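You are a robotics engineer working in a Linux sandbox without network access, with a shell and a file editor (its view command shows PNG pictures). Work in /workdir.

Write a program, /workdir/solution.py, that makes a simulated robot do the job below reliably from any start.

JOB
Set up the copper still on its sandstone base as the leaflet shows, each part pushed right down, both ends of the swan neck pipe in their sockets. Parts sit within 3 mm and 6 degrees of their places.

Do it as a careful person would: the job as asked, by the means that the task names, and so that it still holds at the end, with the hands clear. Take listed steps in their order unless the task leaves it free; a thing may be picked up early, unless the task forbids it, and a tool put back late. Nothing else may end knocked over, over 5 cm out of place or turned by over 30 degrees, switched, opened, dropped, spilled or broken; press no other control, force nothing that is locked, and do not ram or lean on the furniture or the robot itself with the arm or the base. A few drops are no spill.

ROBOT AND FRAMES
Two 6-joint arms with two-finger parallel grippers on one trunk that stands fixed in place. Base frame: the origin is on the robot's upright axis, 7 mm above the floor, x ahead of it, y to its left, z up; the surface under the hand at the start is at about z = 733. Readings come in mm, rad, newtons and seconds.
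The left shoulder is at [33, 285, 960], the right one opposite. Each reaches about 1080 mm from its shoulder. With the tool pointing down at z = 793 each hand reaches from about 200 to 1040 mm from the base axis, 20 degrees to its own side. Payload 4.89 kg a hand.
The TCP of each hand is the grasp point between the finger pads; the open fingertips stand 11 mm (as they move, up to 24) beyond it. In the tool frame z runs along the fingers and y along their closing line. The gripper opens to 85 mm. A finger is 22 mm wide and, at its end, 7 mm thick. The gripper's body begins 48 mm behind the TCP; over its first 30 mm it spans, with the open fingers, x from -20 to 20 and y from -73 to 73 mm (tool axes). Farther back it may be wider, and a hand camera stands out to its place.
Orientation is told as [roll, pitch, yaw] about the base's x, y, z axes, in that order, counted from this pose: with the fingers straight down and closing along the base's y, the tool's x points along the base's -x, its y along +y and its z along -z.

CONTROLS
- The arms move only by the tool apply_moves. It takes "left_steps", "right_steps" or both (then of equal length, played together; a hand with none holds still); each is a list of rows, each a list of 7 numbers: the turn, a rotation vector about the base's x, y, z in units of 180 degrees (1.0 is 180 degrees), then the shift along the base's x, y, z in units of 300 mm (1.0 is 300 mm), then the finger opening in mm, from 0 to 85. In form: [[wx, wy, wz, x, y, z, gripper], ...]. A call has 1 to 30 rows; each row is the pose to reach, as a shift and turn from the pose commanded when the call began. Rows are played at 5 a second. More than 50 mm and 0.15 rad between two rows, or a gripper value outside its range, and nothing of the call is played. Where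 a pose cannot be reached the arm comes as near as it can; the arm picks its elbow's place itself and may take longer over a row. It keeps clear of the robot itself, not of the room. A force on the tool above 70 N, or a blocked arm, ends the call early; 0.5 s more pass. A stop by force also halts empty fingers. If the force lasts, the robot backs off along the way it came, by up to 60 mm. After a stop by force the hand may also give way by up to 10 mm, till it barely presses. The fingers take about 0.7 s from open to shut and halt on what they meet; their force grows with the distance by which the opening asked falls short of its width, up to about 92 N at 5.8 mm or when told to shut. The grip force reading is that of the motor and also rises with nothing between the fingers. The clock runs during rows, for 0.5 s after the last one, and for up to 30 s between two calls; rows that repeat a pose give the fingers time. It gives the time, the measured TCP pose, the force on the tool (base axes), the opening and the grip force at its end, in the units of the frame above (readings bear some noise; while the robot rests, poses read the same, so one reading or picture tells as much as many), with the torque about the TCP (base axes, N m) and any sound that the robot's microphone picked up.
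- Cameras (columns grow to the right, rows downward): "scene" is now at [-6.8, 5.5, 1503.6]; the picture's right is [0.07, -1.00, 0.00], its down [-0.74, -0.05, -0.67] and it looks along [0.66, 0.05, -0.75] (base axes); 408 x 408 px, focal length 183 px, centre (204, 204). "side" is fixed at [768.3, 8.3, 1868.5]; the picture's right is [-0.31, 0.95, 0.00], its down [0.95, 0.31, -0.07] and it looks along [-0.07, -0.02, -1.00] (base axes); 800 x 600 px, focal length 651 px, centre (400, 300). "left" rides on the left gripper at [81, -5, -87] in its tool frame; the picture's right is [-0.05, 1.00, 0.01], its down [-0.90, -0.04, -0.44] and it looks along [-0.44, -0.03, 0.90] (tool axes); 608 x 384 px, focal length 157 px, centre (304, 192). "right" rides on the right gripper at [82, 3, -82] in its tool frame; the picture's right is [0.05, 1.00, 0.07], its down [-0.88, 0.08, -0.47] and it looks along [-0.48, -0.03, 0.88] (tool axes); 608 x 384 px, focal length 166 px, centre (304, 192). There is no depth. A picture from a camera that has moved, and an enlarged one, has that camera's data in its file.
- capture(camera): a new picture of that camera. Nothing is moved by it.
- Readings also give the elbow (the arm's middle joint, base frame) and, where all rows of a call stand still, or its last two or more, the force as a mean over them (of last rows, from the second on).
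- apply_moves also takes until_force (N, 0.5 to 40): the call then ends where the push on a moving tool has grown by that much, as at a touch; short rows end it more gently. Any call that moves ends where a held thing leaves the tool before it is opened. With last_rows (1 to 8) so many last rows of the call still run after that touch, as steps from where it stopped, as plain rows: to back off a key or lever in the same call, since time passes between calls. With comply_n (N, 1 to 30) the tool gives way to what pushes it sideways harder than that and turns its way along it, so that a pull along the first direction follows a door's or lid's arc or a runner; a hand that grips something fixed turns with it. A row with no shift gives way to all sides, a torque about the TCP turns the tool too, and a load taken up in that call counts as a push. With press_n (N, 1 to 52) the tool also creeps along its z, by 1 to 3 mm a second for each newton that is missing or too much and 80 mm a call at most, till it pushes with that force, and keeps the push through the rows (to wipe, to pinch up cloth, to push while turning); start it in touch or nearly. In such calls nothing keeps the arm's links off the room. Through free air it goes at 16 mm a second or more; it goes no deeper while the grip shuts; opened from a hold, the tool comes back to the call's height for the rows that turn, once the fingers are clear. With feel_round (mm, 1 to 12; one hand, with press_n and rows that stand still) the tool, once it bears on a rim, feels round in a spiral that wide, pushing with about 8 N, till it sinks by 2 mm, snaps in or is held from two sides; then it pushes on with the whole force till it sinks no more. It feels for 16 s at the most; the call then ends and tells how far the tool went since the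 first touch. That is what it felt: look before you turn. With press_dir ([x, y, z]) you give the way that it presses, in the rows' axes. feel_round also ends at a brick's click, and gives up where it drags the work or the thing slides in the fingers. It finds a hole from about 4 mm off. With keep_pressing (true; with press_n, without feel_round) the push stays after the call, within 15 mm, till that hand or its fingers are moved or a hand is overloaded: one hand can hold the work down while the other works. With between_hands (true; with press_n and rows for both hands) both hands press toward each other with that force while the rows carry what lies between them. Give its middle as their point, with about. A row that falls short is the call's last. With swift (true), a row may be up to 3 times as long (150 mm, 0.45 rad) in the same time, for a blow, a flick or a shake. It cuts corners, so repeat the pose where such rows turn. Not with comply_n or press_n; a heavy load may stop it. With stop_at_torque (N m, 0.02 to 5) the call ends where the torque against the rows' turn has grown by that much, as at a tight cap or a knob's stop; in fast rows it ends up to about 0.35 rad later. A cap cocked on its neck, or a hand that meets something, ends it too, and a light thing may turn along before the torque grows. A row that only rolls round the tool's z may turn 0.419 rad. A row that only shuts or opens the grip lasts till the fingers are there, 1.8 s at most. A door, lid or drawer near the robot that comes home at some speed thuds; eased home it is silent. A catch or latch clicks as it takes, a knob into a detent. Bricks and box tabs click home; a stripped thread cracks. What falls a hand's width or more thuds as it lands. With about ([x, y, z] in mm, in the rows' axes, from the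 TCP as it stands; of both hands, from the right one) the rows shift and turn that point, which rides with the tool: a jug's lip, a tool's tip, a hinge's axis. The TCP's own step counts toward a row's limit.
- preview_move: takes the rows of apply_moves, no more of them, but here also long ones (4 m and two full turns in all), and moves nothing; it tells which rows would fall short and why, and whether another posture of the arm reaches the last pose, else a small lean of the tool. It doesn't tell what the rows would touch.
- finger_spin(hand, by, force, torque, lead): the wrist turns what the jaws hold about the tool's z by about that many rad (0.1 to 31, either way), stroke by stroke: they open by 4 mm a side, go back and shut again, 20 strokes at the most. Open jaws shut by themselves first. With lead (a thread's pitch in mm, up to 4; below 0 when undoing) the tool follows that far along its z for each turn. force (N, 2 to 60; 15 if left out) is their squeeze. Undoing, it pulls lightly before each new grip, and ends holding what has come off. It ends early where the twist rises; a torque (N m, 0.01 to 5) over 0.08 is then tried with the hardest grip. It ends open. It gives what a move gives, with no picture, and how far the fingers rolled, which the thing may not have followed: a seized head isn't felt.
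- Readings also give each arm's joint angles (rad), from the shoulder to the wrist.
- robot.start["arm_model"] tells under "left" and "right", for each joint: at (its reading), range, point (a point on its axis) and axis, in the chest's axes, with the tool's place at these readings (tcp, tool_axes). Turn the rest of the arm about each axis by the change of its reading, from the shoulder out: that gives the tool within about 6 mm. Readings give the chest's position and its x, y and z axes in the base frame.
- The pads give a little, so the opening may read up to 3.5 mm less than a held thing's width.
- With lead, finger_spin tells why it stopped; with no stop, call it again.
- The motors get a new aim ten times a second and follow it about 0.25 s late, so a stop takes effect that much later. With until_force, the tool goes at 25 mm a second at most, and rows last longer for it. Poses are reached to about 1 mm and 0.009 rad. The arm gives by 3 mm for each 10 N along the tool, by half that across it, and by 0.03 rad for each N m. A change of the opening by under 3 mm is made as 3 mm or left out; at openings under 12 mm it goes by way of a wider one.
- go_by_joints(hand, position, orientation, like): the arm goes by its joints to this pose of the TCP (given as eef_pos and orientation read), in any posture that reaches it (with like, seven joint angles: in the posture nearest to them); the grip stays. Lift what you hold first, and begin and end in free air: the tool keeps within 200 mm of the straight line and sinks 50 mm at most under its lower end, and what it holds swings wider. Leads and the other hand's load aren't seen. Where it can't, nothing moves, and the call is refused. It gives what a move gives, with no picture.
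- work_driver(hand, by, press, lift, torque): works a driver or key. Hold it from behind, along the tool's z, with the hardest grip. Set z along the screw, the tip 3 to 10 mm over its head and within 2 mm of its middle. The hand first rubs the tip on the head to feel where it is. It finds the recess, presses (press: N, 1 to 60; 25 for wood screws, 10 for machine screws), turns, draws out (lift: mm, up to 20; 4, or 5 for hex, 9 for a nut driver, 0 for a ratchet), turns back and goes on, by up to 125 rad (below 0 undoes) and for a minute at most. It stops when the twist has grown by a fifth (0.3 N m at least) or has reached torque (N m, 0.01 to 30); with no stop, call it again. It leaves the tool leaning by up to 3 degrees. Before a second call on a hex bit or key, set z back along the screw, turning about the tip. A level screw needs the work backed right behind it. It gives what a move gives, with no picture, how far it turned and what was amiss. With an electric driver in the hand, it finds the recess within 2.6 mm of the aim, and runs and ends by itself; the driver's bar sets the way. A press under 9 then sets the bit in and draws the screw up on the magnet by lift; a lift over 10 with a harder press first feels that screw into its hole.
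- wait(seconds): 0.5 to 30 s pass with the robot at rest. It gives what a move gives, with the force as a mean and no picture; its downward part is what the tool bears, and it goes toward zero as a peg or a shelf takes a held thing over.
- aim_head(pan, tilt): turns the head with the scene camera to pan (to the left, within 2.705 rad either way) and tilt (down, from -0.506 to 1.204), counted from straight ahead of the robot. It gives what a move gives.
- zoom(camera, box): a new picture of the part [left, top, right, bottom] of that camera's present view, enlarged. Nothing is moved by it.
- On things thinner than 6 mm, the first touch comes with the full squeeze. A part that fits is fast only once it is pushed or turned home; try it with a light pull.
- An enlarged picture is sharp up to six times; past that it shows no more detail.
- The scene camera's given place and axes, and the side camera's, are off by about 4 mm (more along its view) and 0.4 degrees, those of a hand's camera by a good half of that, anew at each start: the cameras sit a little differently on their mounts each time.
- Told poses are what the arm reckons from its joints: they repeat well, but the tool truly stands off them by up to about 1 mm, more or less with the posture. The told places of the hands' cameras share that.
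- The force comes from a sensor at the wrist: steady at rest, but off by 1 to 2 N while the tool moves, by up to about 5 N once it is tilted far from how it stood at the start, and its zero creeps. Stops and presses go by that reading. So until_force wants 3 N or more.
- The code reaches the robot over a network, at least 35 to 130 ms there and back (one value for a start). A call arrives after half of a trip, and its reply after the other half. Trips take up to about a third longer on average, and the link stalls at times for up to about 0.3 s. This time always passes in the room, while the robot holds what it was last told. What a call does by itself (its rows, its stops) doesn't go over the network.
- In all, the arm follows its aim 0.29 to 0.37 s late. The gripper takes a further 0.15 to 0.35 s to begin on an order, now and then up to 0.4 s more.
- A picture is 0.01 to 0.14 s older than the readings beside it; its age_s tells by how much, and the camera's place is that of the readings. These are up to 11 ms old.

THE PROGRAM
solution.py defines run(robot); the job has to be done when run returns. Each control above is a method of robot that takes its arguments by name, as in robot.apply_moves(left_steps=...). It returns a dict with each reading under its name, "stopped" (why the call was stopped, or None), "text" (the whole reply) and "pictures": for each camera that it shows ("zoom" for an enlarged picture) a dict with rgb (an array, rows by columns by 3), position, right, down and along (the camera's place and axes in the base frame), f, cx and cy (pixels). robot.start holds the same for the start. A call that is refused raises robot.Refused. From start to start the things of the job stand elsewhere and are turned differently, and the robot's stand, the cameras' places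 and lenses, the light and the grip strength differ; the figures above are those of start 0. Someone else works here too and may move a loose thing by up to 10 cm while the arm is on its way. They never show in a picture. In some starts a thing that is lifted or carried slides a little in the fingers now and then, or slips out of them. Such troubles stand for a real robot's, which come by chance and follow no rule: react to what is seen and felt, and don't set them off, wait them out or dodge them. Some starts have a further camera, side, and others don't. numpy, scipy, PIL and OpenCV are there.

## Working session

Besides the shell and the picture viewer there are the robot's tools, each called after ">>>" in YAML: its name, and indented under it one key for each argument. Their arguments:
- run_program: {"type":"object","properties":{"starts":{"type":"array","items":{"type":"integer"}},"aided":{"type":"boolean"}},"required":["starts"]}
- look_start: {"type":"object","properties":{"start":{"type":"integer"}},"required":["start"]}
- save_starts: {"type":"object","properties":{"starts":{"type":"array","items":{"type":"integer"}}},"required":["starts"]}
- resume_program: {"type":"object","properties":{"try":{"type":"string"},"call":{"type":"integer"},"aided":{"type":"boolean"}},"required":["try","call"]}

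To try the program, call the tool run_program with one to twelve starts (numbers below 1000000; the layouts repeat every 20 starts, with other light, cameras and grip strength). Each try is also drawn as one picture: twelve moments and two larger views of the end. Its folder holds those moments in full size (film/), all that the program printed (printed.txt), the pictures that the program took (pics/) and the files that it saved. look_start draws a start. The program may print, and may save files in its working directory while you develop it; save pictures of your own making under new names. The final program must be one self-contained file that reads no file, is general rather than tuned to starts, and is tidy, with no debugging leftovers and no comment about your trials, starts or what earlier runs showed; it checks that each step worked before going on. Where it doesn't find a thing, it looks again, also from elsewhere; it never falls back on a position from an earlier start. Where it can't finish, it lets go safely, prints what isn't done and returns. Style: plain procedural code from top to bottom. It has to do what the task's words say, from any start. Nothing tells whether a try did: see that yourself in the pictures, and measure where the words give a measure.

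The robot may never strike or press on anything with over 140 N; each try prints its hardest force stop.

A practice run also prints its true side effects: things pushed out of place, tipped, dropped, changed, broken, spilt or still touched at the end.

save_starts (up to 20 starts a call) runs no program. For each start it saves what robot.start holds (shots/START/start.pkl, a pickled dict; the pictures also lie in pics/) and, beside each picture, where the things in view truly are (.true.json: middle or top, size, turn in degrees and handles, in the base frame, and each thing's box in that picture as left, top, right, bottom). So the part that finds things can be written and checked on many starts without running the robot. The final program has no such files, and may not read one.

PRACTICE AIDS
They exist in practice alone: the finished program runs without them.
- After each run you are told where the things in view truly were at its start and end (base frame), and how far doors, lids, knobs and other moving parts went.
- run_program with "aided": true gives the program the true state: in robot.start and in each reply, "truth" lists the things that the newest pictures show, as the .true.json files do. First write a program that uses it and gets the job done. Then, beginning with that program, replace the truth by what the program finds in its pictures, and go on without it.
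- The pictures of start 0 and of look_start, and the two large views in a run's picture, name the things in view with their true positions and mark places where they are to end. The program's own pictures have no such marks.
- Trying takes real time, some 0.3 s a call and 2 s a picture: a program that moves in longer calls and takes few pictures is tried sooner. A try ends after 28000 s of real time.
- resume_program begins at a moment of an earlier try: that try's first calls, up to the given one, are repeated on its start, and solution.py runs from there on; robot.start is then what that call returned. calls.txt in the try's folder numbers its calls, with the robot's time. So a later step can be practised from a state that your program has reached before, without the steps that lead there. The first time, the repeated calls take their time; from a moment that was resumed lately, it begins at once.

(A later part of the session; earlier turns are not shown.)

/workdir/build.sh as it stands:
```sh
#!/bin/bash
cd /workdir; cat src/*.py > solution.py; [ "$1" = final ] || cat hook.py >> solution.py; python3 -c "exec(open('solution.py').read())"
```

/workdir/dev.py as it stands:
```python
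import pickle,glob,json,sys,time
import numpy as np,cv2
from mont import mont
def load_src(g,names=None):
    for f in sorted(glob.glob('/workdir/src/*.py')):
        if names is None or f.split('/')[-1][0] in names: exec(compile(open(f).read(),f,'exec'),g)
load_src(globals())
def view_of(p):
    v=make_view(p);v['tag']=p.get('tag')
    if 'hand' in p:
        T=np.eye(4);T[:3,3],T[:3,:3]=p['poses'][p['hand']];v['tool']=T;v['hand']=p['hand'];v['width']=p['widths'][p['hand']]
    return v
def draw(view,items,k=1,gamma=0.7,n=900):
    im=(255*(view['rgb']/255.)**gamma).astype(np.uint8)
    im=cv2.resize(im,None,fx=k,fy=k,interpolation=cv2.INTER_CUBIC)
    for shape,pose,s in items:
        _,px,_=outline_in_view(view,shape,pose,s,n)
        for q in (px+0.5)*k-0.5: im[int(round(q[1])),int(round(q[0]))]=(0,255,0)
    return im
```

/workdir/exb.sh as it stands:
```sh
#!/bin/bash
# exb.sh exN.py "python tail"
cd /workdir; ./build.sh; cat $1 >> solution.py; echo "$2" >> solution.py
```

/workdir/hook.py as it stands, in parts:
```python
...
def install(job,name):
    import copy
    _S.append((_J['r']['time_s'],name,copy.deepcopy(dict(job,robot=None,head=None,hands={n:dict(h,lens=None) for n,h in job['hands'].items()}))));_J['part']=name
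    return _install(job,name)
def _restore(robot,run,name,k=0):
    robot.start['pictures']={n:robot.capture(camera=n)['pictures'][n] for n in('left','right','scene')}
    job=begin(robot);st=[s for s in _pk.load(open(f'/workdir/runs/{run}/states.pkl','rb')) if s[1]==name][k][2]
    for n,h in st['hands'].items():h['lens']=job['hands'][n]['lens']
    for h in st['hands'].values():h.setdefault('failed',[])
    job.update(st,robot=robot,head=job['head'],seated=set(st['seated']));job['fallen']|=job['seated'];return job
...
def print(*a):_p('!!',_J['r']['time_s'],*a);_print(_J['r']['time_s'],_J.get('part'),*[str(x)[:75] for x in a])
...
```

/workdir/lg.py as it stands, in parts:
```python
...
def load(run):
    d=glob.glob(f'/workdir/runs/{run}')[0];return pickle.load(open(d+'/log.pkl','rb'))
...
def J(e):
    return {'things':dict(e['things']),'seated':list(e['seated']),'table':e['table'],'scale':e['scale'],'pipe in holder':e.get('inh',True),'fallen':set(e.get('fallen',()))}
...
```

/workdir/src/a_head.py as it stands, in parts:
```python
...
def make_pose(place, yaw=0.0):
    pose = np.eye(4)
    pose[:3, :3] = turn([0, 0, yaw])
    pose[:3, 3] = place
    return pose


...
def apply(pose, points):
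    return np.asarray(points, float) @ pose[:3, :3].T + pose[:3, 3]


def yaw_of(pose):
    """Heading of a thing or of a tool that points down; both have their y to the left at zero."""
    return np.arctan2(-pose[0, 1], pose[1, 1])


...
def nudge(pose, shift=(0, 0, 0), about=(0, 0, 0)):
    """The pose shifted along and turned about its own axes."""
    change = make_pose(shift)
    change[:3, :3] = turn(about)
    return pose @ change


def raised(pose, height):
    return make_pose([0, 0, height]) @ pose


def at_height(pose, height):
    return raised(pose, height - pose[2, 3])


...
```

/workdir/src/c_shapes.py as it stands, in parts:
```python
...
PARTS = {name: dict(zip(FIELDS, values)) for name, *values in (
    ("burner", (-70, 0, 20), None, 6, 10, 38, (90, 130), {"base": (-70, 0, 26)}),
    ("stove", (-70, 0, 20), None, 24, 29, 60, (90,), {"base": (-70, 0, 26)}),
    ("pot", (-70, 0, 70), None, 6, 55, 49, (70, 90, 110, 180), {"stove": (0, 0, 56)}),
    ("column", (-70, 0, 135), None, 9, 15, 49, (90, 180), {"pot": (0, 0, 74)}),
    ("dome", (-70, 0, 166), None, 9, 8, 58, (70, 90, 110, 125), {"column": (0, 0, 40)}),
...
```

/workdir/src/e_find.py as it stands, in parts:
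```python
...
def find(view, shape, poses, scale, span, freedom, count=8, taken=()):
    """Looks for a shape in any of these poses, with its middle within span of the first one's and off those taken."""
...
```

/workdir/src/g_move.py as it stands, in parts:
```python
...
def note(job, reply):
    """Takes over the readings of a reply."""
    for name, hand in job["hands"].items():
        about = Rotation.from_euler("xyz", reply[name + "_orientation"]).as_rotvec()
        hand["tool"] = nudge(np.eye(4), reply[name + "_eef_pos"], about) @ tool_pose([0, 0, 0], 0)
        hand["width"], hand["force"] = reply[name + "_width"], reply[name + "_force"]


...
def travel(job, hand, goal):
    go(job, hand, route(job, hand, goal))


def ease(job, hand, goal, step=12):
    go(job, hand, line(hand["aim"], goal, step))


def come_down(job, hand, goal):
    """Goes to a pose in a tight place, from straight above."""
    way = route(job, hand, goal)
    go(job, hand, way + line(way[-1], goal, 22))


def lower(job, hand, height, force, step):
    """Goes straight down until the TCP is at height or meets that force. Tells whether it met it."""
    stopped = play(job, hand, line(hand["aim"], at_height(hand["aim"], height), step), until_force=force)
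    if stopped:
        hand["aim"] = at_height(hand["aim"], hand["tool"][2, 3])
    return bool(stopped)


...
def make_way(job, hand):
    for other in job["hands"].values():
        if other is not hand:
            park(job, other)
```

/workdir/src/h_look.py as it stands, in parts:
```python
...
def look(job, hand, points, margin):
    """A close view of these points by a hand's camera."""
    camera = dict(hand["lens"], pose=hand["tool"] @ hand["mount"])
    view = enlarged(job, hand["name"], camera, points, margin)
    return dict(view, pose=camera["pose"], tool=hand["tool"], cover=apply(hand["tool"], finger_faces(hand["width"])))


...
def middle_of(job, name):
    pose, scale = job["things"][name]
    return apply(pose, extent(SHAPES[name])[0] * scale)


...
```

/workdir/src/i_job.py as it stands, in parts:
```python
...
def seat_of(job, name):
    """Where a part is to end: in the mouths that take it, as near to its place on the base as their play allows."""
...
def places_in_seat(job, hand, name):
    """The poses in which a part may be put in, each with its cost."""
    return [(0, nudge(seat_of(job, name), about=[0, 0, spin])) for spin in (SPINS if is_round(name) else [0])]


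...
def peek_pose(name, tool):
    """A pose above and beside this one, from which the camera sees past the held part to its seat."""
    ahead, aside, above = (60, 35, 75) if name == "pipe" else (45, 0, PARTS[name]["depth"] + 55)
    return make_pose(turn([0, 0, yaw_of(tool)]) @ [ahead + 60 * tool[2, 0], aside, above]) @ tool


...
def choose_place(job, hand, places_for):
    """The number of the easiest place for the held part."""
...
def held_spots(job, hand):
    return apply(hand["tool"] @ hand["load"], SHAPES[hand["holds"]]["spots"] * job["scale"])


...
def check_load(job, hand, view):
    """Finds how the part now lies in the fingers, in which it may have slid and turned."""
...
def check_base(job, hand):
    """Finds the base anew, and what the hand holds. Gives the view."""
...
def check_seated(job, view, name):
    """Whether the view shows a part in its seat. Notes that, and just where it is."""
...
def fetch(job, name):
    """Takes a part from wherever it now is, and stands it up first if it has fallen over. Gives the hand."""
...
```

```bash
cd /workdir && cat > ex7.py <<'E'

def wiggle(job,hand,force,R,n=30,turns=3.75):
    a=np.arange(1,n+1)/n;r=R*np.minimum(a/0.7,(1-a)/0.3)
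    start=hand["aim"]
    poses=[make_pose([ri*np.cos(2*np.pi*turns*t),ri*np.sin(2*np.pi*turns*t),0])@start for ri,t in zip(r,a)]
    rows = [[0,0,0, *(pose - start)[:3, 3] / 300, 0] for pose in poses]
    reply=job["robot"].apply_moves(**{hand["name"] + "_steps": np.array(rows).tolist()},press_n=force,press_dir=[0,0,-1])
    note(job,reply);hand["aim"]=hand["tool"];return reply
def feel(job,hand,force,R):
    reply=job["robot"].apply_moves(**{hand["name"] + "_steps": [[0,0,0,0,0,0,0]]*2},press_n=force,feel_round=R,press_dir=[0,0,-1])
    note(job,reply);hand["aim"]=hand["tool"];return reply
def _run(robot):
    job=_restore(robot,RUN,NAME);name=NAME
    hand=fetch(job,name)
    entry = PARTS[name]["depth"] * job["scale"] + 12
    number = choose_place(job, hand, places_in_seat)
    goal=lambda:places_in_seat(job, hand, name)[number][1] @ np.linalg.inv(hand["load"])
    for k,(err,method) in enumerate(TESTS):
        if k%3==0:
            travel(job, hand, peek_pose(name, goal()))
            view=check_base(job,hand)
            for host in PARTS[name]["mouths"]:
                if host!='base':check_seated(job,view,host)
            _print('  load',hand['load'][:3,3],'base',job['things']['base'][0][:2,3])
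            come_down(job, hand, raised(goal(), entry))
            check_load(job, hand, look(job, hand, held_spots(job, hand), 15))
        g=nudge(goal(),[*err,0])
        ease(job, hand, raised(g, entry - 6));f0=hand['force']
        lower(job,hand,g[2,3]-8,4,1.5)
        h0=hand["tool"][2,3]-g[2,3];t0=_J['r']['time_s'];m=_J['r'][hand['name']+'_moment']
        if h0>2:
            r=method[0](job,hand,*method[1:])
            if k<1 or method[0] is feel:_print('     ',r['stopped'],r['text'][:r['text'].find('time_s')][:200])
        _print(err,method[0].__name__,method[1:],f'first {h0:.1f}',f0,'after',(np.linalg.inv(goal())@hand['tool'])[:3,3],_J['r'][hand['name']+'_force'],round(_J['r']['time_s']-t0,1))
        try:ease(job,hand,at_height(hand['aim'],g[2,3]+entry),5)
        except RuntimeError as e:_print(e)
E
./exb.sh ex7.py "RUN,NAME='016_start141','bracket';TESTS=[(e,m) for m in ((wiggle,1,3),(wiggle,5,3),(feel,10,4)) for e in ((0,0),(1.2,0),(0,1.2),(-1.2,0),(0,-1.2),(-2,-2))]"
```

```text
(no output)
```

>>> resume_program:
  try: "016_start141"
  call: 131

```text
start 141: the program ran to its end; ended at 527 s after 111 calls; force stops 0; side effects: still bracket is still touched; picture: runs/017_start141/film.png
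truly, at the start (base frame, mm): sandstone still base middle [635.0, -2.0, 800.0], turned -76.0 degrees; brass spirit burner middle [554.0, -371.0, 763.0], turned -168.0 degrees; iron stove drum middle [561.0, 223.0, 771.0], turned -82.0 degrees; copper still pot middle [570.0, 414.0, 779.0], turned -95.0 degrees; brass herb column middle [780.0, 122.0, 763.0], turned -11.0 degrees; copper onion dome middle [843.0, -28.0, 772.0], turned 35.0 degrees; blue scent flask middle [479.0, 232.0, 773.0], turned -130.0 degrees; iron ring bracket middle [560.0, -249.0, 756.0], turned 87.0 degrees; copper cooler drum middle [510.0, -98.0, 785.0], turned -2.0 degrees; copper swan neck pipe middle [670.0, -301.0, 803.0], turned -103.0 degrees; pipe holder middle [670.0, -302.0, 781.0], turned -103.0 degrees
truly, at the end (base frame, mm): sandstone still base middle [633.0, -4.0, 800.0], turned -77.0 degrees; brass spirit burner middle [618.0, 60.0, 782.0], turned -126.0 degrees; iron stove drum middle [618.0, 60.0, 790.0], turned -100.0 degrees; copper still pot middle [618.0, 61.0, 844.0], turned -133.0 degrees; brass herb column middle [618.0, 60.0, 890.0], turned -19.0 degrees; copper onion dome middle [619.0, 60.0, 927.0], turned 46.0 degrees; blue scent flask middle [649.0, -73.0, 792.0], turned 146.0 degrees; iron ring bracket middle [664.0, -70.0, 879.0], turned -77.0 degrees; copper cooler drum middle [510.0, -98.0, 785.0], turned -2.0 degrees; copper swan neck pipe middle [670.0, -301.0, 803.0], turned -103.0 degrees; pipe holder middle [670.0, -302.0, 781.0], turned -103.0 degrees; bag of rose petals middle [961.0, -246.0, 764.0], turned -103.0 degrees; leaflet middle [978.0, 262.0, 870.0], turned -91.0 degrees
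[1.7, -0.9, -1.1] 6.9
  load [-0.2 -0.  28.1] base [634.   -2.1]
(-1.2, 0) wiggle (1, 3) first 27.5 [0.1, -0.7, -3.1] after [ -0.1  -0.  -16.6] [-0.1, -0.7, -2.9] 6.8
(0, -1.2) wiggle (1, 3) first 27.2 [0.1, -0.3, -2.8] after [  0.2  -0.6 -20.2] [0.5, 2.2, -2.3] 6.9
(-2, -2) wiggle (1, 3) first 28.0 [0.4, -0.7, -2.6] after [ -0.5  -1.6 -28. ] [-0.4, 2.5, -0.9] 6.8
  load [-0.2  0.1 28.1] base [634.2  -2.4]
(0, 0) wiggle (5, 3) first 23.3 [0.4, -0.6, -2.8] after [-0.5 -0.2  0.2] [-0.2, 1.5, 3.6] 6.8
(1.2, 0) wiggle (5, 3) first 27.9 [0.0, -0.4, -3.0] after [  1.1   0.3 -16.9] [2.6, -0.7, -2.0] 6.8
(0, 1.2) wiggle (5, 3) first 26.0 [0.2, -0.2, -2.9] after [ 0.5  0.4 -0.4] [2.9, -4.3, -1.5] 6.8
  load [-0.2  0.1 28.1] base [633.5  -2.5]
(-1.2, 0) wiggle (5, 3) first -0.0 [0.5, -0.4, -3.2] after [-1.1  0.2  0. ] [-0.5, -0.2, -2.0] 0.0
(0, -1.2) wiggle (5, 3) first 28.0 [0.1, 0.0, -2.5] after [-0.  -0.4 -8.9] [-0.6, 3.5, -1.8] 6.8
(-2, -2) wiggle (5, 3) first 28.0 [-0.1, -0.2, -3.1] after [ -0.2  -1.6 -17.8] [-3.7, 3.5, -0.6] 6.9
  load [-0.2  0.1 28.1] base [633.3  -3.7]
      stopped in row 2 (left hand): it sank and bears again, or is held from two sides; the commanded pose is now the measured one 
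(0, 0) feel (10, 4) first 27.2 [0.7, -0.2, -2.6] after [ 1.4 -0.8  0.3] [0.6, -0.2, -1.1] 14.6
      stopped in row 2 (left hand): it sank and bears again, or is held from two sides; the commanded pose is now the measured one 
(1.2, 0) feel (10, 4) first 22.3 [0.1, -0.1, -3.0] after [ 0.7 -1.3  0.4] [-0.3, 0.7, -2.6] 8.6
      stopped in row 2 (left hand): it sank and bears again, or is held from two sides; the commanded pose is now the measured one 
(0, 1.2) feel (10, 4) first 28.0 [-0.3, -0.1, -2.9] after [ 1.  -0.7  0.4] [0.2, -0.5, -1.8] 5.9
  load [-0.2  0.2 28. ] base [631.9  -4.4]
      stopped in row 2 (left hand): it sank and bears again, or is held from two sides; the commanded pose is now the measured one 
(-1.2, 0) feel (10, 4) first 27.0 [0.2, 0.0, -2.9] after [-1.6  0.3  0.4] [0.5, -0.1, -1.8] 8.5
      stopped in row 2 (left hand): it sank and bears again, or is held from two sides; the commanded pose is now the measured one 
(0, -1.2) feel (10, 4) first 28.2 [0.2, 0.5, -2.9] after [-1.4 -0.2  0.4] [0.2, -0.3, -2.0] 7.1
      stopped in row 2 (left hand): it sank and bears again, or is held from two sides; the commanded pose is now the measured one 
(-2, -2) feel (10, 4) first 28.0 [0.2, 0.3, -3.0] after [-1.8  0.   0.3] [0.0, -0.7, -1.8] 6.8
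cpu 9
```

```bash
cd /workdir && head -8 runs/017_start141/printed.txt | cut -c1-250; for r in 012 013 014; do echo == $r; cat runs/${r}_start122/printed.txt | cut -c1-260 | grep -v hosts | head -24; done
```

```text
  load [-0.2 -0.  28.1] base [634.3  -2. ]
      None 
(0, 0) wiggle (1, 3) first 18.2 [0.2, -0.6, -3.0] after [-0.4 -0.2 -9.5] [-0.1, -0.9, -2.8] 7.1
(1.2, 0) wiggle (1, 3) first 27.8 [-0.1, -0.8, -3.0] after [  3.3   0.4 -27.9] [1.0, -0.1, 0.2] 6.8
(0, 1.2) wiggle (1, 3) first 26.3 [-0.1, -0.3, -3.3] after [  0.7   1.1 -27.3] [1.7, -0.9, -1.1] 6.9
  load [-0.2 -0.  28.1] base [634.   -2.1]
(-1.2, 0) wiggle (1, 3) first 27.5 [0.1, -0.7, -3.1] after [ -0.1  -0.  -16.6] [-0.1, -0.7, -2.9] 6.8
(0, -1.2) wiggle (1, 3) first 27.2 [0.1, -0.3, -2.8] after [  0.2  -0.6 -20.2] [0.5, 2.2, -2.3] 6.9
== 012
cpu 1
Traceback (most recent call last):
  File "solution.py", line 1287, in run
    try:_run(robot)
        ~~~~^^^^^^^
  File "solution.py", line 1302, in _run
    job=_restore(robot,RUN,NAME);name=NAME
  File "solution.py", line 1280, in _restore
    job=begin(robot);st=[s for s in _pk.load(open(f'/workdir/runs/{run}/states.pkl','rb')) if s[1]==name][k][2]
  File "solution.py", line 1242, in g
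    r=f(*a,**k);after(r,before,*a,**k);return r
  File "solution.py", line 1216, in begin
    lens = make_view(robot.start["pictures"][name])
                     ~~~~~~~~~~~~~~~~~~~~~~~^^^^^^
KeyError: 'left'
== 013
(1, 0) wiggle (3, 3) first 0.2 [0.01, -0.02, 0.06] after [ 1.2 -0.5 -0.2] [0.8, -0.2, -0.1] 0.0
(0, 1.5) wiggle (3, 3) first -0.2 [-0.02, -0.04, 0.03] after [0.9 1.1 0.2] [0.7, -0.1, 0.5] 0.0
(2, 0) wiggle (3, 3) first -0.8 [0.02, -0.01, 0.02] after [ 1.4 -0.1  0.8] [0.0, -0.3, 0.0] 0.0
(0, -2.5) wiggle (3, 3) first 0.8 [0.04, -0.03, 0.04] after [-0.  -2.4 -0.8] [1.0, -0.7, 0.4] 0.0
(-3.5, 0) wiggle (3, 3) first 12.9 [0.11, -0.05, 0.03] after [-2.9 -0.1 -0.4] [2.6, -0.8, 1.5] 6.6
(0, 3.5) wiggle (3, 3) first -0.1 [0.11, -0.04, 0.02] after [0.3 2.4 0.1] [1.1, 1.2, 0.0] 0.0
(2, 0) feel (5, 4) first -0.2 [0.05, -0.11, 0.03] after [ 1.7 -0.   0.2] [-0.2, -0.5, 1.1] 0.0
(0, -2.5) feel (5, 4) first -0.6 [0.02, 0.05, 0.0] after [-0.  -2.1  0.6] [0.8, -0.6, 1.2] 0.0
(-3.5, 0) feel (5, 4) first -0.2 [0.06, -0.22, 0.02] after [-2.7 -0.1  0.2] [1.0, -1.4, -0.1] 0.0
(0, 0) wiggle (3, 3) first -0.1 [0.05, -0.11, 0.02] after [-0.2 -0.3  0.1] [0.8, -0.6, -0.1] 0.0
cpu 11
== 014
cpu 1
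Traceback (most recent call last):
  File "solution.py", line 1427, in run
    try:_run(robot)
        ~~~~^^^^^^^
  File "solution.py", line 1433, in _run
    hand=fetch(job,name)
  File "solution.py", line 1301, in fetch
    return take(job, name, top_grips, places_in_seat)
  File "solution.py", line 1094, in take
    if lower(job, hand, grip[2, 3], 8, 4) and hand["tool"][2, 3] > grip[2, 3] + 3:
       ~~~~~^^^^^^^^^^^^^^^^^^^^^^^^^^^^^
  File "solution.py", line 1375, in g
    r=f(*a,**k);after(r,before,*a,**k);return r
                ~~~~~^^^^^^^^^^^^^^^^^
TypeError: <lambda>() takes 6 positional arguments but 7 were given
```

```bash
cd /workdir && ./exb.sh ex7.py "RUN,NAME='011_start122','pipe';TESTS=[(e,m) for m in ((feel,10,5),) for e in ((4,0),(0,4.5),(-4,0),(0,-4.5),(-3,-3),(3,3))]"
```

```text
(no output)
```

>>> resume_program:
  try: "011_start122"
  call: 165

```text
start 122: the program ran to its end; ended at 376 s after 45 calls; force stops 0; side effects: still neck is still touched; picture: runs/018_start122/film.png
truly, at the start (base frame, mm): sandstone still base middle [663.0, 31.0, 796.0], turned 166.0 degrees; brass spirit burner middle [454.0, -10.0, 754.0], turned -142.0 degrees; iron stove drum middle [793.0, 314.0, 762.0], turned 143.0 degrees; copper still pot middle [613.0, 486.0, 772.0], turned -59.0 degrees; brass herb column middle [411.0, 181.0, 754.0], turned -88.0 degrees; copper onion dome middle [674.0, -202.0, 763.0], turned -155.0 degrees; blue scent flask middle [525.0, 262.0, 764.0], turned 34.0 degrees; iron ring bracket middle [586.0, -363.0, 745.0], turned 35.0 degrees; copper cooler drum middle [459.0, -205.0, 779.0], turned 68.0 degrees; copper swan neck pipe middle [813.0, -240.0, 799.0], turned -98.0 degrees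; pipe holder middle [813.0, -240.0, 774.0], turned -98.0 degrees; bag of rose petals middle [999.0, -144.0, 752.0], turned -129.0 degrees
truly, at the end (base frame, mm): sandstone still base middle [663.0, 31.0, 796.0], turned 166.0 degrees; iron stove drum middle [736.0, 12.0, 784.0], turned 117.0 degrees; copper still pot middle [737.0, 11.0, 846.0], turned -104.0 degrees; brass herb column middle [736.0, 10.0, 897.0], turned -104.0 degrees; copper onion dome middle [736.0, 10.0, 940.0], turned -81.0 degrees; blue scent flask middle [585.0, 51.0, 786.0], turned -31.0 degrees; iron ring bracket middle [581.0, 34.0, 839.0], turned 166.0 degrees; copper cooler drum middle [587.0, 52.0, 869.0], turned 92.0 degrees; copper swan neck pipe middle [662.0, 31.0, 980.0], turned 165.0 degrees; pipe holder middle [813.0, -240.0, 774.0], turned -98.0 degrees; leaflet middle [980.0, 283.0, 867.0], turned -85.0 degrees
  load [-0.4  0.1 94. ] base [663.3  30.9]
      None 
(4, 0) feel (10, 5) first 7.7 [0.4, -0.8, -1.3] after [2.2 3.3 0.5] [-1.8, 2.1, 8.8] 17.7
      stopped in row 2 (right hand): it sank and bears again, or is held from two sides; the commanded pose is now the measured one 
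(0, 4.5) feel (10, 5) first 10.6 [1.6, -1.3, -1.7] after [0.4 3.9 0.6] [0.8, -1.2, -0.1] 2.8
      stopped in row 2 (right hand): it sank and bears again, or is held from two sides; the commanded pose is now the measured one 
(-4, 0) feel (10, 5) first 12.3 [1.1, -0.9, -0.8] after [-1.2  2.   0.6] [0.9, -0.1, 0.8] 4.6
  load [-0.1  0.1 93.9] base [663.4  31.4]
      stopped in row 2 (right hand): it sank and bears again, or is held from two sides; the commanded pose is now the measured one 
(0, -4.5) feel (10, 5) first 12.3 [0.7, -0.9, -1.3] after [ 0.6 -2.7  0.7] [0.7, -1.5, 0.5] 5.0
      stopped in row 2 (right hand): it sank and bears again, or is held from two sides; the commanded pose is now the measured one 
(-3, -3) feel (10, 5) first 11.7 [0.8, -0.9, -0.6] after [-0.9 -1.4  0.5] [0.7, -1.0, 0.1] 4.5
      stopped in row 2 (right hand): it sank and bears again, or is held from two sides; the commanded pose is now the measured one 
(3, 3) feel (10, 5) first 11.8 [0.2, -0.6, -1.3] after [1.7 0.6 0.7] [0.4, -0.6, 0.5] 6.5
cpu 4
```

```bash
cd /workdir && ls runs/016_start147 runs/016_start147/film; head -c 1500 shots/3/pics/*scene*.true.json 2>/dev/null || ls shots/3 shots/3/pics
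```

```text
runs/016_start147:
calls.txt
film
film.png
log.pkl
pics
printed.txt
solution.py
states.pkl
trace.txt

runs/016_start147/film:
00_0s.png
01_16s.png
02_44s.png
03_67s.png
04_85s.png
05_103s.png
06_130s.png
07_155s.png
08_186s.png
09_221s.png
10_282s.png
11_331s.png
{"time_s": 0.0, "things": [{"name": "sandstone still base", "centre": [698.0, -29.0, 810.0], "size": [287.0, 159.0, 125.0], "yaw": -95.0, "tilt": 0, "foot_top_z": [747.0, 873.0], "box": [181, 178, 227, 208]}, {"name": "brass spirit burner", "centre": [826.0, -47.0, 769.0], "size": [40.0, 40.0, 42.0], "yaw": 164.0, "tilt": 0, "foot_top_z": [747.0, 790.0], "box": [203, 181, 209, 187]}, {"name": "iron stove drum", "centre": [686.0, -300.0, 777.0], "size": [63.0, 63.0, 59.0], "yaw": -14.0, "tilt": 0, "foot_top_z": [747.0, 807.0], "box": [240, 188, 252, 202]}, {"name": "copper still pot", "centre": [611.0, 262.0, 787.0], "size": [89.0, 89.0, 79.0], "yaw": -85.0, "tilt": 0, "foot_top_z": [747.0, 826.0], "box": [149, 199, 164, 214]}, {"name": "brass herb column", "centre": [596.0, 172.0, 769.0], "size": [52.0, 52.0, 42.0], "yaw": -76.0, "tilt": 0, "foot_top_z": [747.0, 790.0], "box": [167, 204, 176, 214]}, {"name": "copper onion dome", "centre": [856.0, 99.0, 778.0], "size": [62.0, 62.0, 62.0], "yaw": -86.0, "tilt": 0, "foot_top_z": [747.0, 809.0]}, {"name": "blue scent flask", "centre": [463.0, -12.0, 779.0], "size": [45.0, 45.0, 64.0], "yaw": -148.0, "tilt": 0, "foot_top_z": [747.0, 811.0], "box": [199, 221, 207, 232]}, {"name": "iron ring bracket", "centre": [510.0, -150.0, 760.0], "size": [57.0, 91.0, 25.0], "yaw": -7.0, "tilt": 0, "foot_top_z": [747.0, 773.0], "box": [218, 217, 234, 225]}, {"name": "copper cooler drum", "centre": [503.0, -287.0, 794.0], "size": [55.0, 55.0, 92.
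```

View /workdir/runs/016_start147/film.png

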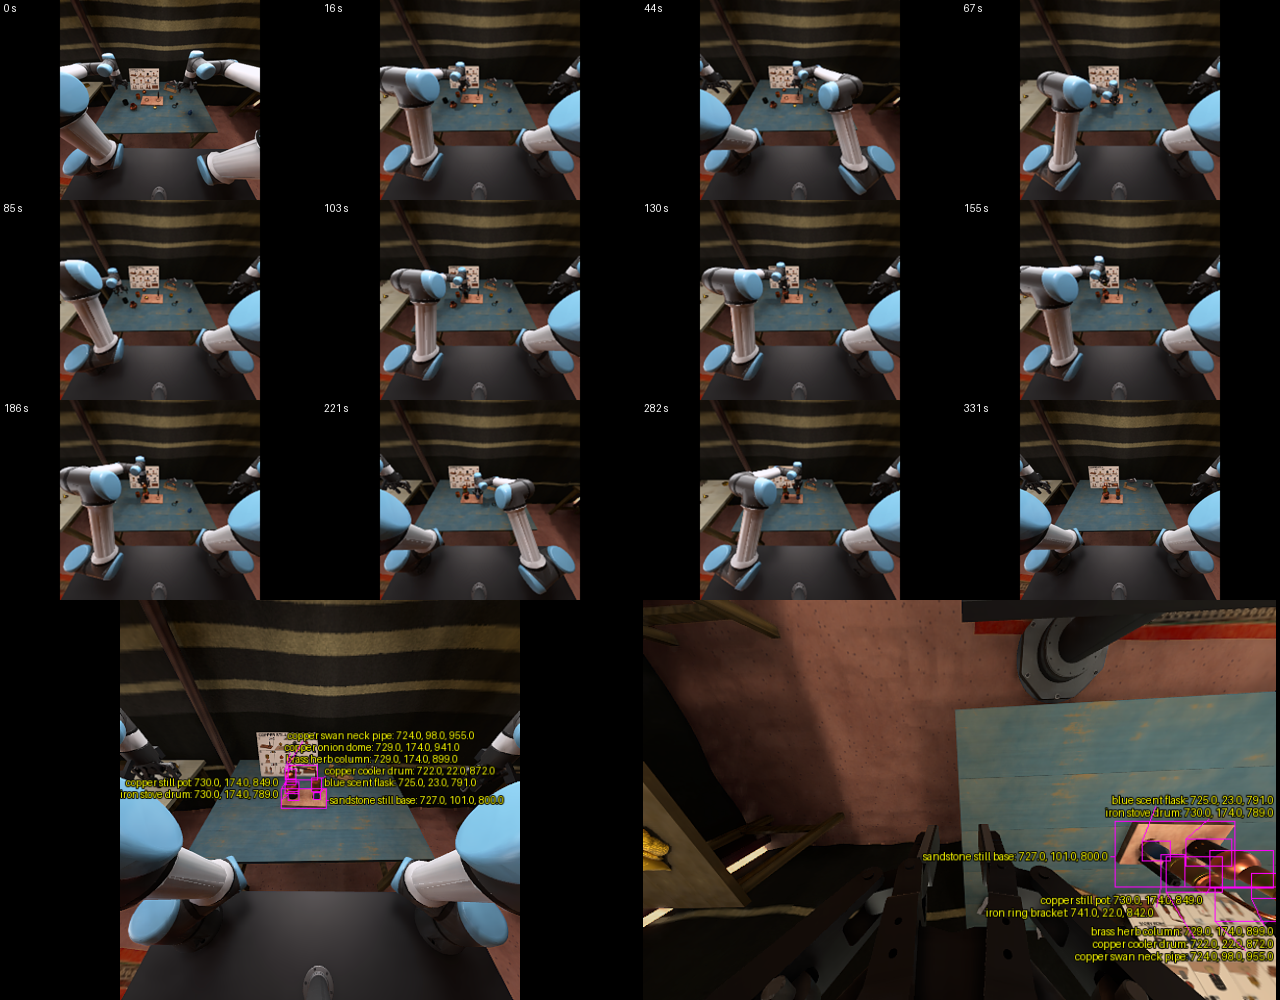

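```bash
cd /workdir && cat > ends.txt <<'E'
016_start140 615 51 791 13|548 34 772|548 34 780|549 34 837|550 35 885|550 34 924|687 67 782|683 83 831 13|688 67 858|619 49 937 12
016_start142 663 31 796 166|737 13 775|736 13 784|737 13 846|737 13 897|737 13 940|585 51 786|582 34 839 166|586 51 869|662 33 954 165
016_start143 698 -29 810 -95|705 45 790|705 45 798|705 45 860|704 46 911|704 45 953|692 -108 801|709 -110 853 -95|690 -108 883|695 -31 968 -96
016_start145 718 -103 800 -82|708 -37 782|708 -37 789|709 -37 845|709 -37 891|708 -37 929|728 -174 791|743 -172 838 -82|727 -174 865|716 -105 942 -83
016_start146 784 -88 812 -83|774 -14 792|774 -14 801|773 -14 863|774 -14 914|774 -13 957|793 -168 803|811 -165 856 -83|793 -168 886|782 -91 971 -84
016_start147 727 101 800 -92|730 173 780|730 174 789|730 174 849|729 174 899|729 174 941|725 23 791|741 22 842 -92|722 22 872|724 98 955 -94
016_start148 605 -94 792 174|677 -100 772|677 -101 780|678 -101 841|677 -100 891|678 -100 933|527 -85 782|525 -102 834 174|527 -84 863|602 -91 947 173
016_start149 588 243 803 -121|624 303 784|624 302 792|625 302 850|624 303 897|624 302 937|549 180 794|563 172 843 -121|548 181 871|585 243 950 -123
E
cat > ends.py <<'E'
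from lg import *
N=list(PARTS);NOM=np.array([(-70,0,40),(-70,0,48),(-70,0,107),(-70,0,155),(-70,0,195),(75,0,50),(75,16,100),(75,0,128.5),(2.5,0,207)])
A=[]
for l in open('ends.txt'):
    run,rest=l.split(' ',1)
    if len(sys.argv)>1 and not any(a in run for a in sys.argv[1:]):continue
    R=[[float(x) for x in p.split()] for p in rest.split('|')]
    try:
        e=load(run)[-1];s=e['scale'];yaw=yaw_of(e['things']['base'][0])
    except Exception:
        s=(R[5][2]-R[1][2])/155;yaw=np.radians(R[0][3])
    B=make_pose(np.array(R[0][:3])-[0,0,59*s],yaw)
    o=apply(np.linalg.inv(B),[r[:3] for r in R[1:]])-NOM*s;A.append(o)
    print(run,f'{s:.2f}',' '.join(f'{n[:4]} {np.linalg.norm(v):.1f}' for n,v in zip(N,o)),'| pipe',o[-1].round(1),'yaws',R[7][3]-R[0][3],R[9][3]-R[0][3])
print(dict(zip(N,np.mean(A,0).round(1).tolist())))
E
python3 ends.py; for r in 140 142 143 145 146 147 148 149; do tail -9 runs/016_start$r/trace.txt | grep -E "ROLL|check_roll|check_seated T|lower 15" | tr '\n' ' '; echo; done
```

```text
016_start140 0.98 burn 1.3 stov 1.3 pot 2.0 colu 2.1 dome 2.5 flas 0.9 brac 0.4 cool 2.0 pipe 3.1 | pipe [ 1.  -2.9  0.5] yaws 0.0 -1.0
016_start142 1.07 burn 1.9 stov 0.8 pot 2.1 colu 2.2 dome 2.0 flas 0.8 brac 1.0 cool 1.2 pipe 2.1 | pipe [-1.2 -1.7  0.3] yaws 0.0 -1.0
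016_start143 1.06 burn 0.3 stov 0.5 pot 1.0 colu 1.5 dome 1.4 flas 1.3 brac 1.4 cool 1.1 pipe 3.0 | pipe [-0.4 -2.8  1.1] yaws 0.0 -1.0
016_start145 0.96 burn 0.5 stov 0.7 pot 1.3 colu 1.3 dome 1.4 flas 0.6 brac 1.4 cool 2.1 pipe 2.4 | pipe [-0.7 -2.3  0.2] yaws 0.0 -1.0
016_start146 1.07 burn 0.4 stov 0.8 pot 1.2 colu 0.6 dome 0.9 flas 1.7 brac 0.6 cool 1.6 pipe 2.5 | pipe [ 0.  -2.4  0.8] yaws 0.0 -1.0
016_start147 1.04 burn 1.1 stov 0.6 pot 1.1 colu 1.4 dome 1.2 flas 1.0 brac 0.8 cool 2.3 pipe 3.0 | pipe [ 0.5 -2.9  0.5] yaws 0.0 -2.0
016_start148 1.04 burn 1.9 stov 1.2 pot 1.4 colu 2.3 dome 2.1 flas 0.9 brac 0.9 cool 2.3 pipe 2.8 | pipe [ 0.7 -2.7  0.4] yaws 0.0 -1.0
016_start149 0.99 burn 0.9 stov 0.2 pot 1.0 colu 1.3 dome 0.6 flas 0.5 brac 0.9 cool 2.1 pipe 2.8 | pipe [-0.9 -2.6  0.5] yaws 0.0 -2.0
{'burner': [-0.0, -0.5, -0.1], 'stove': [0.1, -0.3, -0.1], 'pot': [-0.1, -0.3, -0.9], 'column': [0.0, -0.6, -0.9], 'dome': [-0.0, -0.8, -0.9], 'flask': [0.0, -0.3, -0.0], 'bracket': [-0.1, -0.0, -0.6], 'cooler': [0.1, -1.4, -1.0], 'pipe': [-0.1, -2.5, 0.5]}
    62 check_roll pipe 0.76 [10.5  0.3 -3.8] 1.000     ROLL [-1.8  0.   0.2]     lower 15 True z 978.3 dev [-0.   0.5  0. ] [-0.2, 0.1, 0.8]     63 check_seated T pipe 0.59 [-1.5 -1.7 -0. ] 1.000 
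    56 check_roll pipe 0.87 [ 3.1  2.  -0.7] 1.000     ROLL [ 0.6 -0.  -0.1]     lower 15 True z 997.3 dev [0.1 0.9 0. ] [0.2, 0.0, 1.4]     57 check_seated T pipe 0.79 [ 0.4 -0.2 -0.1] 1.000 
    ROLL [3.2 0.  0.4]     lower 15 True z 1009.5 dev [1.1 0.3 0. ] [-0.1, 0.4, 1.5]     71 check_seated T pipe 0.38 [ 0.1 -1.7  0.1] 1.000 
    59 check_roll pipe 0.93 [ 2.5 -0.1  0.9] 1.000     ROLL [-1.3 -0.   0.2]     lower 15 True z 982.7 dev [-0.   0.3  0. ] [-0.4, 0.4, 2.1]     60 check_seated T pipe 0.36 [ 0.6  0.2 -0. ] 1.000 
    53 check_roll pipe 0.91 [-0.5 -7.   1.6] 1.000     ROLL [ 2.  -0.   0.3]     lower 15 True z 1014.5 dev [0.1 0.2 0. ] [-0.5, 0.3, 1.3]     54 check_seated T pipe 0.88 [-0.8 -0.7 -0.1] 1.000 
    53 check_roll pipe 0.90 [ 2.7 -0.1 -3.6] 1.000     ROLL [ 2.3 -0.  -0.9]     lower 15 True z 1000.2 dev [0.7 0.1 0. ] [1.0, -0.2, 2.4]     54 check_seated T pipe 0.32 [ 0.6 -1.1 -0. ] 1.000 
    55 check_roll pipe 0.69 [ 1.4  2.  -2.1] 1.000     ROLL [0.3 0.  0. ]     lower 15 True z 988.8 dev [0.2 0.2 0. ] [0.4, 0.8, 2.2]     56 check_seated T pipe 0.82 [-0.5  0.  -0.2] 1.000 
    53 check_roll pipe 0.96 [12.3  3.  -2.1] 1.000     ROLL [ 0.8  0.  -0.1]     lower 15 True z 994.2 dev [0.1 0.2 0. ] [-0.6, 0.6, 0.7]     54 check_seated T pipe 0.38 [ 0.8 -0.8  0. ] 1.000 
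```

```bash
cd /workdir && for r in 140 143 145 147 149; do tail -3 runs/016_start$r/trace.txt | head -2; done; cat > ex8.py <<'E'

def _run(robot):
    global places_in_seat
    job=_restore(robot,RUN,NAME);name=NAME;old=places_in_seat
    for dy,roll in TESTS:
        places_in_seat=lambda job,hand,name:[(0,nudge(nudge(old(job,hand,name)[0][1],[0,dy,32*job['scale']],-np.radians(roll)*np.array([0.94,0,-0.34])),[0,0,-32*job['scale']]))]
        job['seated'].discard(name)
        try:install(job,name)
        except RuntimeError as e:print('Trouble',e)
        make_way(job,None)
        T=robot.capture(camera='scene')['truth'];Bi=np.linalg.inv(job['things']['base'][0])
        _print(dy,roll,[(t['name'].split()[-1],(apply(Bi,t['centre'])[:2]).round(1).tolist(),t['tilt'],round(t['yaw']-np.degrees(yaw_of(job['things']['base'][0])),1) if 'pipe' in t['name'] else '') for t in T if any(w in t['name'] for w in('pipe','dome','cooler','base','bracket')) and 'holder' not in t['name']])
        job['things'][name]=(seat_of(job,name),job['scale'])
E
./exb.sh ex8.py "RUN,NAME='016_start147','pipe';TESTS=[(0,0),(0,2),(0,4),(1,3),(1.5,1.5)]"; python3 - <<'E'
import pickle
S=pickle.load(open('/workdir/runs/016_start147/states.pkl','rb'));print([(s[0],s[1]) for s in S])
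E
tail -24 runs/016_start147/calls.txt | head -8
```

```text
    63 check_seated T pipe 0.59 [-1.5 -1.7 -0. ] 1.000
    63 check_seated pipe 0.87 [ 0.1 -1.4 -0.1] 1.000
    71 check_seated T pipe 0.38 [ 0.1 -1.7  0.1] 1.000
    71 check_seated pipe 0.85 [ 0.  -0.1 -0.1] 1.000
    60 check_seated T pipe 0.36 [ 0.6  0.2 -0. ] 1.000
    60 check_seated pipe 0.84 [-1.2  0.8 -0.1] 1.000
    54 check_seated T pipe 0.32 [ 0.6 -1.1 -0. ] 1.000
    54 check_seated pipe 0.76 [-0.9 -0.7 -0.1] 1.000
    54 check_seated T pipe 0.38 [ 0.8 -0.8  0. ] 1.000
    54 check_seated pipe 0.85 [ 0.1  1.2 -0.1] 1.000
[(44.5, 'burner'), (81.0, 'stove'), (114.1, 'pot'), (140.1, 'column'), (168.4, 'dome'), (196.9, 'flask'), (229.2, 'bracket'), (258.9, 'cooler'), (292.5, 'pipe')]
165 289.1 s apply_moves
166 290.8 s apply_moves
167 292.5 s apply_moves
168 292.6 s zoom
169 297.4 s apply_moves
170 301.5 s apply_moves
171 301.7 s zoom
172 303.4 s apply_moves
```

>>> resume_program:
  try: "016_start147"
  call: 168
  aided: true

```text
start 147: the program ran to its end; ended at 468 s after 108 calls; force stops 0; side effects: none; picture: runs/019_start147/film.png
truly, at the start (base frame, mm): sandstone still base middle [727.0, 101.0, 800.0], turned -92.0 degrees; brass spirit burner middle [612.0, 61.0, 759.0], turned 101.0 degrees; iron stove drum middle [675.0, 434.0, 768.0], turned 97.0 degrees; copper still pot middle [602.0, 315.0, 777.0], turned -163.0 degrees; brass herb column middle [778.0, -151.0, 759.0], turned 139.0 degrees; copper onion dome middle [893.0, 230.0, 769.0], turned 26.0 degrees; blue scent flask middle [534.0, -345.0, 770.0], turned 149.0 degrees; iron ring bracket middle [651.0, -192.0, 751.0], turned -138.0 degrees; copper cooler drum middle [772.0,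 292.0, 784.0], turned 76.0 degrees; copper swan neck pipe middle [957.0, -152.0, 803.0], turned -117.0 degrees
truly, at the end (base frame, mm): sandstone still base middle [727.0, 101.0, 800.0], turned -92.0 degrees; brass spirit burner middle [730.0, 173.0, 780.0], turned 115.0 degrees; iron stove drum middle [729.0, 174.0, 789.0], turned 72.0 degrees; copper still pot middle [729.0, 174.0, 849.0], turned 178.0 degrees; brass herb column middle [728.0, 174.0, 899.0], turned 166.0 degrees; copper onion dome middle [729.0, 173.0, 941.0], turned 16.0 degrees; blue scent flask middle [725.0, 23.0, 791.0], turned 116.0 degrees; iron ring bracket middle [741.0, 22.0, 842.0], turned -92.0 degrees; copper cooler drum middle [723.0, 22.0, 872.0], turned 29.0 degrees; copper swan neck pipe middle [726.0, 97.0, 955.0], turned -92.0 degrees
0 0 [('base', [0.2, 0.3], 0, ''), ('dome', [-72.8, -0.4], 0, ''), ('bracket', [78.7, 17.2], 2, ''), ('drum', [79.4, -1.8], 2, ''), ('pipe', [3.3, -2.6], 2, np.float64(-1.9))]
0 2 [('base', [-0.1, -0.4], 0, ''), ('dome', [-73.0, -2.9], 0, ''), ('bracket', [78.4, 16.3], 2, ''), ('drum', [78.0, -1.7], 2, ''), ('pipe', [3.0, -2.3], 3, np.float64(1.0))]
0 4 [('base', [-0.2, -0.6], 0, ''), ('dome', [-73.2, -2.1], 0, ''), ('bracket', [78.2, 16.0], 2, ''), ('drum', [77.9, -2.0], 2, ''), ('pipe', [2.8, -1.5], 4, np.float64(0.9))]
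1 3 [('base', [0.4, -0.4], 0, ''), ('dome', [-72.6, -2.1], 0, ''), ('bracket', [78.8, 16.6], 2, ''), ('drum', [78.6, -2.5], 2, ''), ('pipe', [2.5, -1.3], 5, np.float64(1.1))]
1.5 1.5 [('base', [-0.2, -1.0], 0, ''), ('dome', [-72.2, -1.8], 0, ''), ('bracket', [78.3, 15.9], 2, ''), ('drum', [78.9, -2.0], 2, ''), ('pipe', [3.9, -1.9], 3, np.float64(0.2))]
cpu 17
```

```bash
cd /workdir && cat > cmp.py <<'E'
from lg import *
N=list(PARTS);NOM=np.array([(-70,0,40),(-70,0,48),(-70,0,107),(-70,0,155),(-70,0,195),(75,0,50),(75,16,100),(75,0,128.5),(2.5,0,207)])
np.set_printoptions(precision=1)
for l in open('ends.txt'):
    run,rest=l.split(' ',1)
    if len(sys.argv)>1 and not any(a in run for a in sys.argv[1:]):continue
    R=[[float(x) for x in p.split()] for p in rest.split('|')]
    L=load(run);e=L[-1];s=e['scale'];B=e['things']['base'][0]
    Bt=make_pose(np.array(R[0][:3])-[0,0,59*s],yaw_of(B))
    o=apply(np.linalg.inv(Bt),[r[:3] for r in R[1:]])-NOM*s
    print(run,'base err',(B-Bt)[:2,3])
    for i,n in enumerate(N):
        if n in('burner','flask','bracket','stove'):continue
        seq=[]
        for x in L:
            if n in x['things'] and x.get('holds')!=n:
                m=apply(np.linalg.inv(x['things']['base'][0]),middle_of(J(x),n))-NOM[i]*s
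                if np.linalg.norm(m)<8 and (not seq or np.linalg.norm(seq[-1]-m[:2])>0.05):seq.append(m[:2])
        print('   ',n.ljust(7),'true',o[i,:2],' seen',*seq)
E
python3 cmp.py
```

```text
016_start140 base err [-0.  -1.4]
    pot     true [ 0.7 -1.5]  seen [1.  0.7] [-0.2  0.1] [-0.6 -0.2] [ 1.4 -0.6]
    column  true [ 1.9 -0.7]  seen [ 0.6 -0.6] [ 1.6 -0.7] [ 1.3 -0.2] [ 1.  -0.5] [ 2.2 -0.2]
    dome    true [ 1.7 -1.7]  seen [ 2.1 -0.3] [ 2.1 -0.2] [3.  0.1]
    cooler  true [ 1.  -1.1]  seen [0.5 0.1] [ 0.2 -1.2] [-0.4 -0.3]
    pipe    true [ 1.  -2.9]  seen [1.3 0.5]
016_start142 base err [1.2 0.8]
    pot     true [-1.6 -0.7]  seen [-1.  -0.6] [-0.9 -0.8] [-1.9 -0.5]
    column  true [-1.6 -0.7]  seen [-0.9 -0.2] [-1.  -0.3] [-1.2 -0.5]
    dome    true [-1.6 -0.7]  seen [-1.3  0.5] [-1.3  0.8] [-0.  0.]
    cooler  true [-0.4 -0.5]  seen [-0.2  0.5] [-0.3 -0.3] [-0.6 -0.6]
    pipe    true [-1.2 -1.7]  seen [-0.7 -1. ]
016_start143 base err [ 0.7 -0.6]
    pot     true [-0.1  0.3]  seen [0.2 0.4] [-0.1  0.1] [0.2 0.4]
    column  true [-1.  -0.8]  seen [-0.4  0.4] [-0.5  0.1] [-0.6  0.3]
    dome    true [-0.  -0.7]  seen [-0.5 -0.1] [-0.7 -0.6] [-0.2 -1.3]
    cooler  true [-0.1 -0.8]  seen [0.1 0.6] [ 0.4 -0.4] [ 0.2 -1.7]
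    pipe    true [-0.4 -2.8]  seen [-0.7 -0.2]
016_start145 base err [ 0.7 -0.5]
    pot     true [0.5 0.7]  seen [-0.2  0.5] [0.5 0.6] [1.  0.5]
    column  true [0.5 0.7]  seen [0.7 0.3] [0.2 0.8] [-0.1  0.8]
    dome    true [ 0.3 -0.3]  seen [0.2 0.6] [-0.5  0.8] [-0.3  0.5]
    cooler  true [-0.3 -1.4]  seen [-0.   0.8] [-0.2 -0.8] [-1.3 -0.3]
    pipe    true [-0.7 -2.3]  seen [-1.2 -0.4]
016_start146 base err [-1.2 -0.6]
    pot     true [ 0.  -1.2]  seen [0.5 0.4] [-0. -0.] [ 0.4 -0.8]
    column  true [ 0.1 -0.2]  seen [ 0.3 -0.2] [ 0.8 -0.1] [ 0.4 -0.3]
    dome    true [-0.9 -0.1]  seen [-0.1  0.3] [-0.3  0.4] [-1.2  0.5]
    cooler  true [ 0.3 -1.6]  seen [ 0.1 -0.2] [-0.2 -1.5] [-0.7 -0.8]
    pipe    true [ 0.  -2.4]  seen [-1.3 -0.6]
016_start147 base err [-1.1  1. ]
    pot     true [-0.   0.3]  seen [-0.2  0.5] [-0.6 -0.1] [-0.6  0.2]
    column  true [ 0.  -0.7]  seen [0.1 0.3] [ 0.2 -0.7] [ 0.  -0.7]
    dome    true [ 0.  -0.7]  seen [ 0.  -0.3] [-0.1 -0.7] [1.8 0.1]
    cooler  true [ 0.9 -2.1]  seen [0.2 0.5] [ 0.6 -0.5] [ 0.8 -0.4]
    pipe    true [ 0.5 -2.9]  seen [0.9 0.4]
016_start148 base err [-1.4 -0. ]
    pot     true [-0.2 -0.8]  seen [-0.6 -0.6] [-0.2 -0.8] [-0.8 -0.3]
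    column  true [ 0.9 -1.7]  seen [-0.5 -0.8] [-0.1 -1. ] [-0.7 -0.9]
    dome    true [-0.1 -1.8]  seen [-0.9 -1.4] [-0.4 -1.9] [-1.  -1.6]
    cooler  true [ 0.3 -1.7]  seen [-0.8  0.1] [ 0.1 -0.9] [-0.4 -0.7]
    pipe    true [ 0.7 -2.7]  seen [-1.4 -2.4]
016_start149 base err [-0.6  0.4]
    pot     true [-0.4  0.8]  seen [-0.3  0.5] [-0.4  0.1] [-0.5  0.9]
    column  true [-0.7 -0.5]  seen [-0.5  0.4] [-0.2  0. ] [-0.1  0. ]
    dome    true [ 0.2 -0. ]  seen [0.2 0.1] [ 0.1 -0.4] [-0.4 -0.5]
    cooler  true [-0.5 -1.8]  seen [-0.4  1. ] [-0.5 -0.2] [-1.2 -0.6]
    pipe    true [-0.9 -2.6]  seen [-1.3 -0.5]
```

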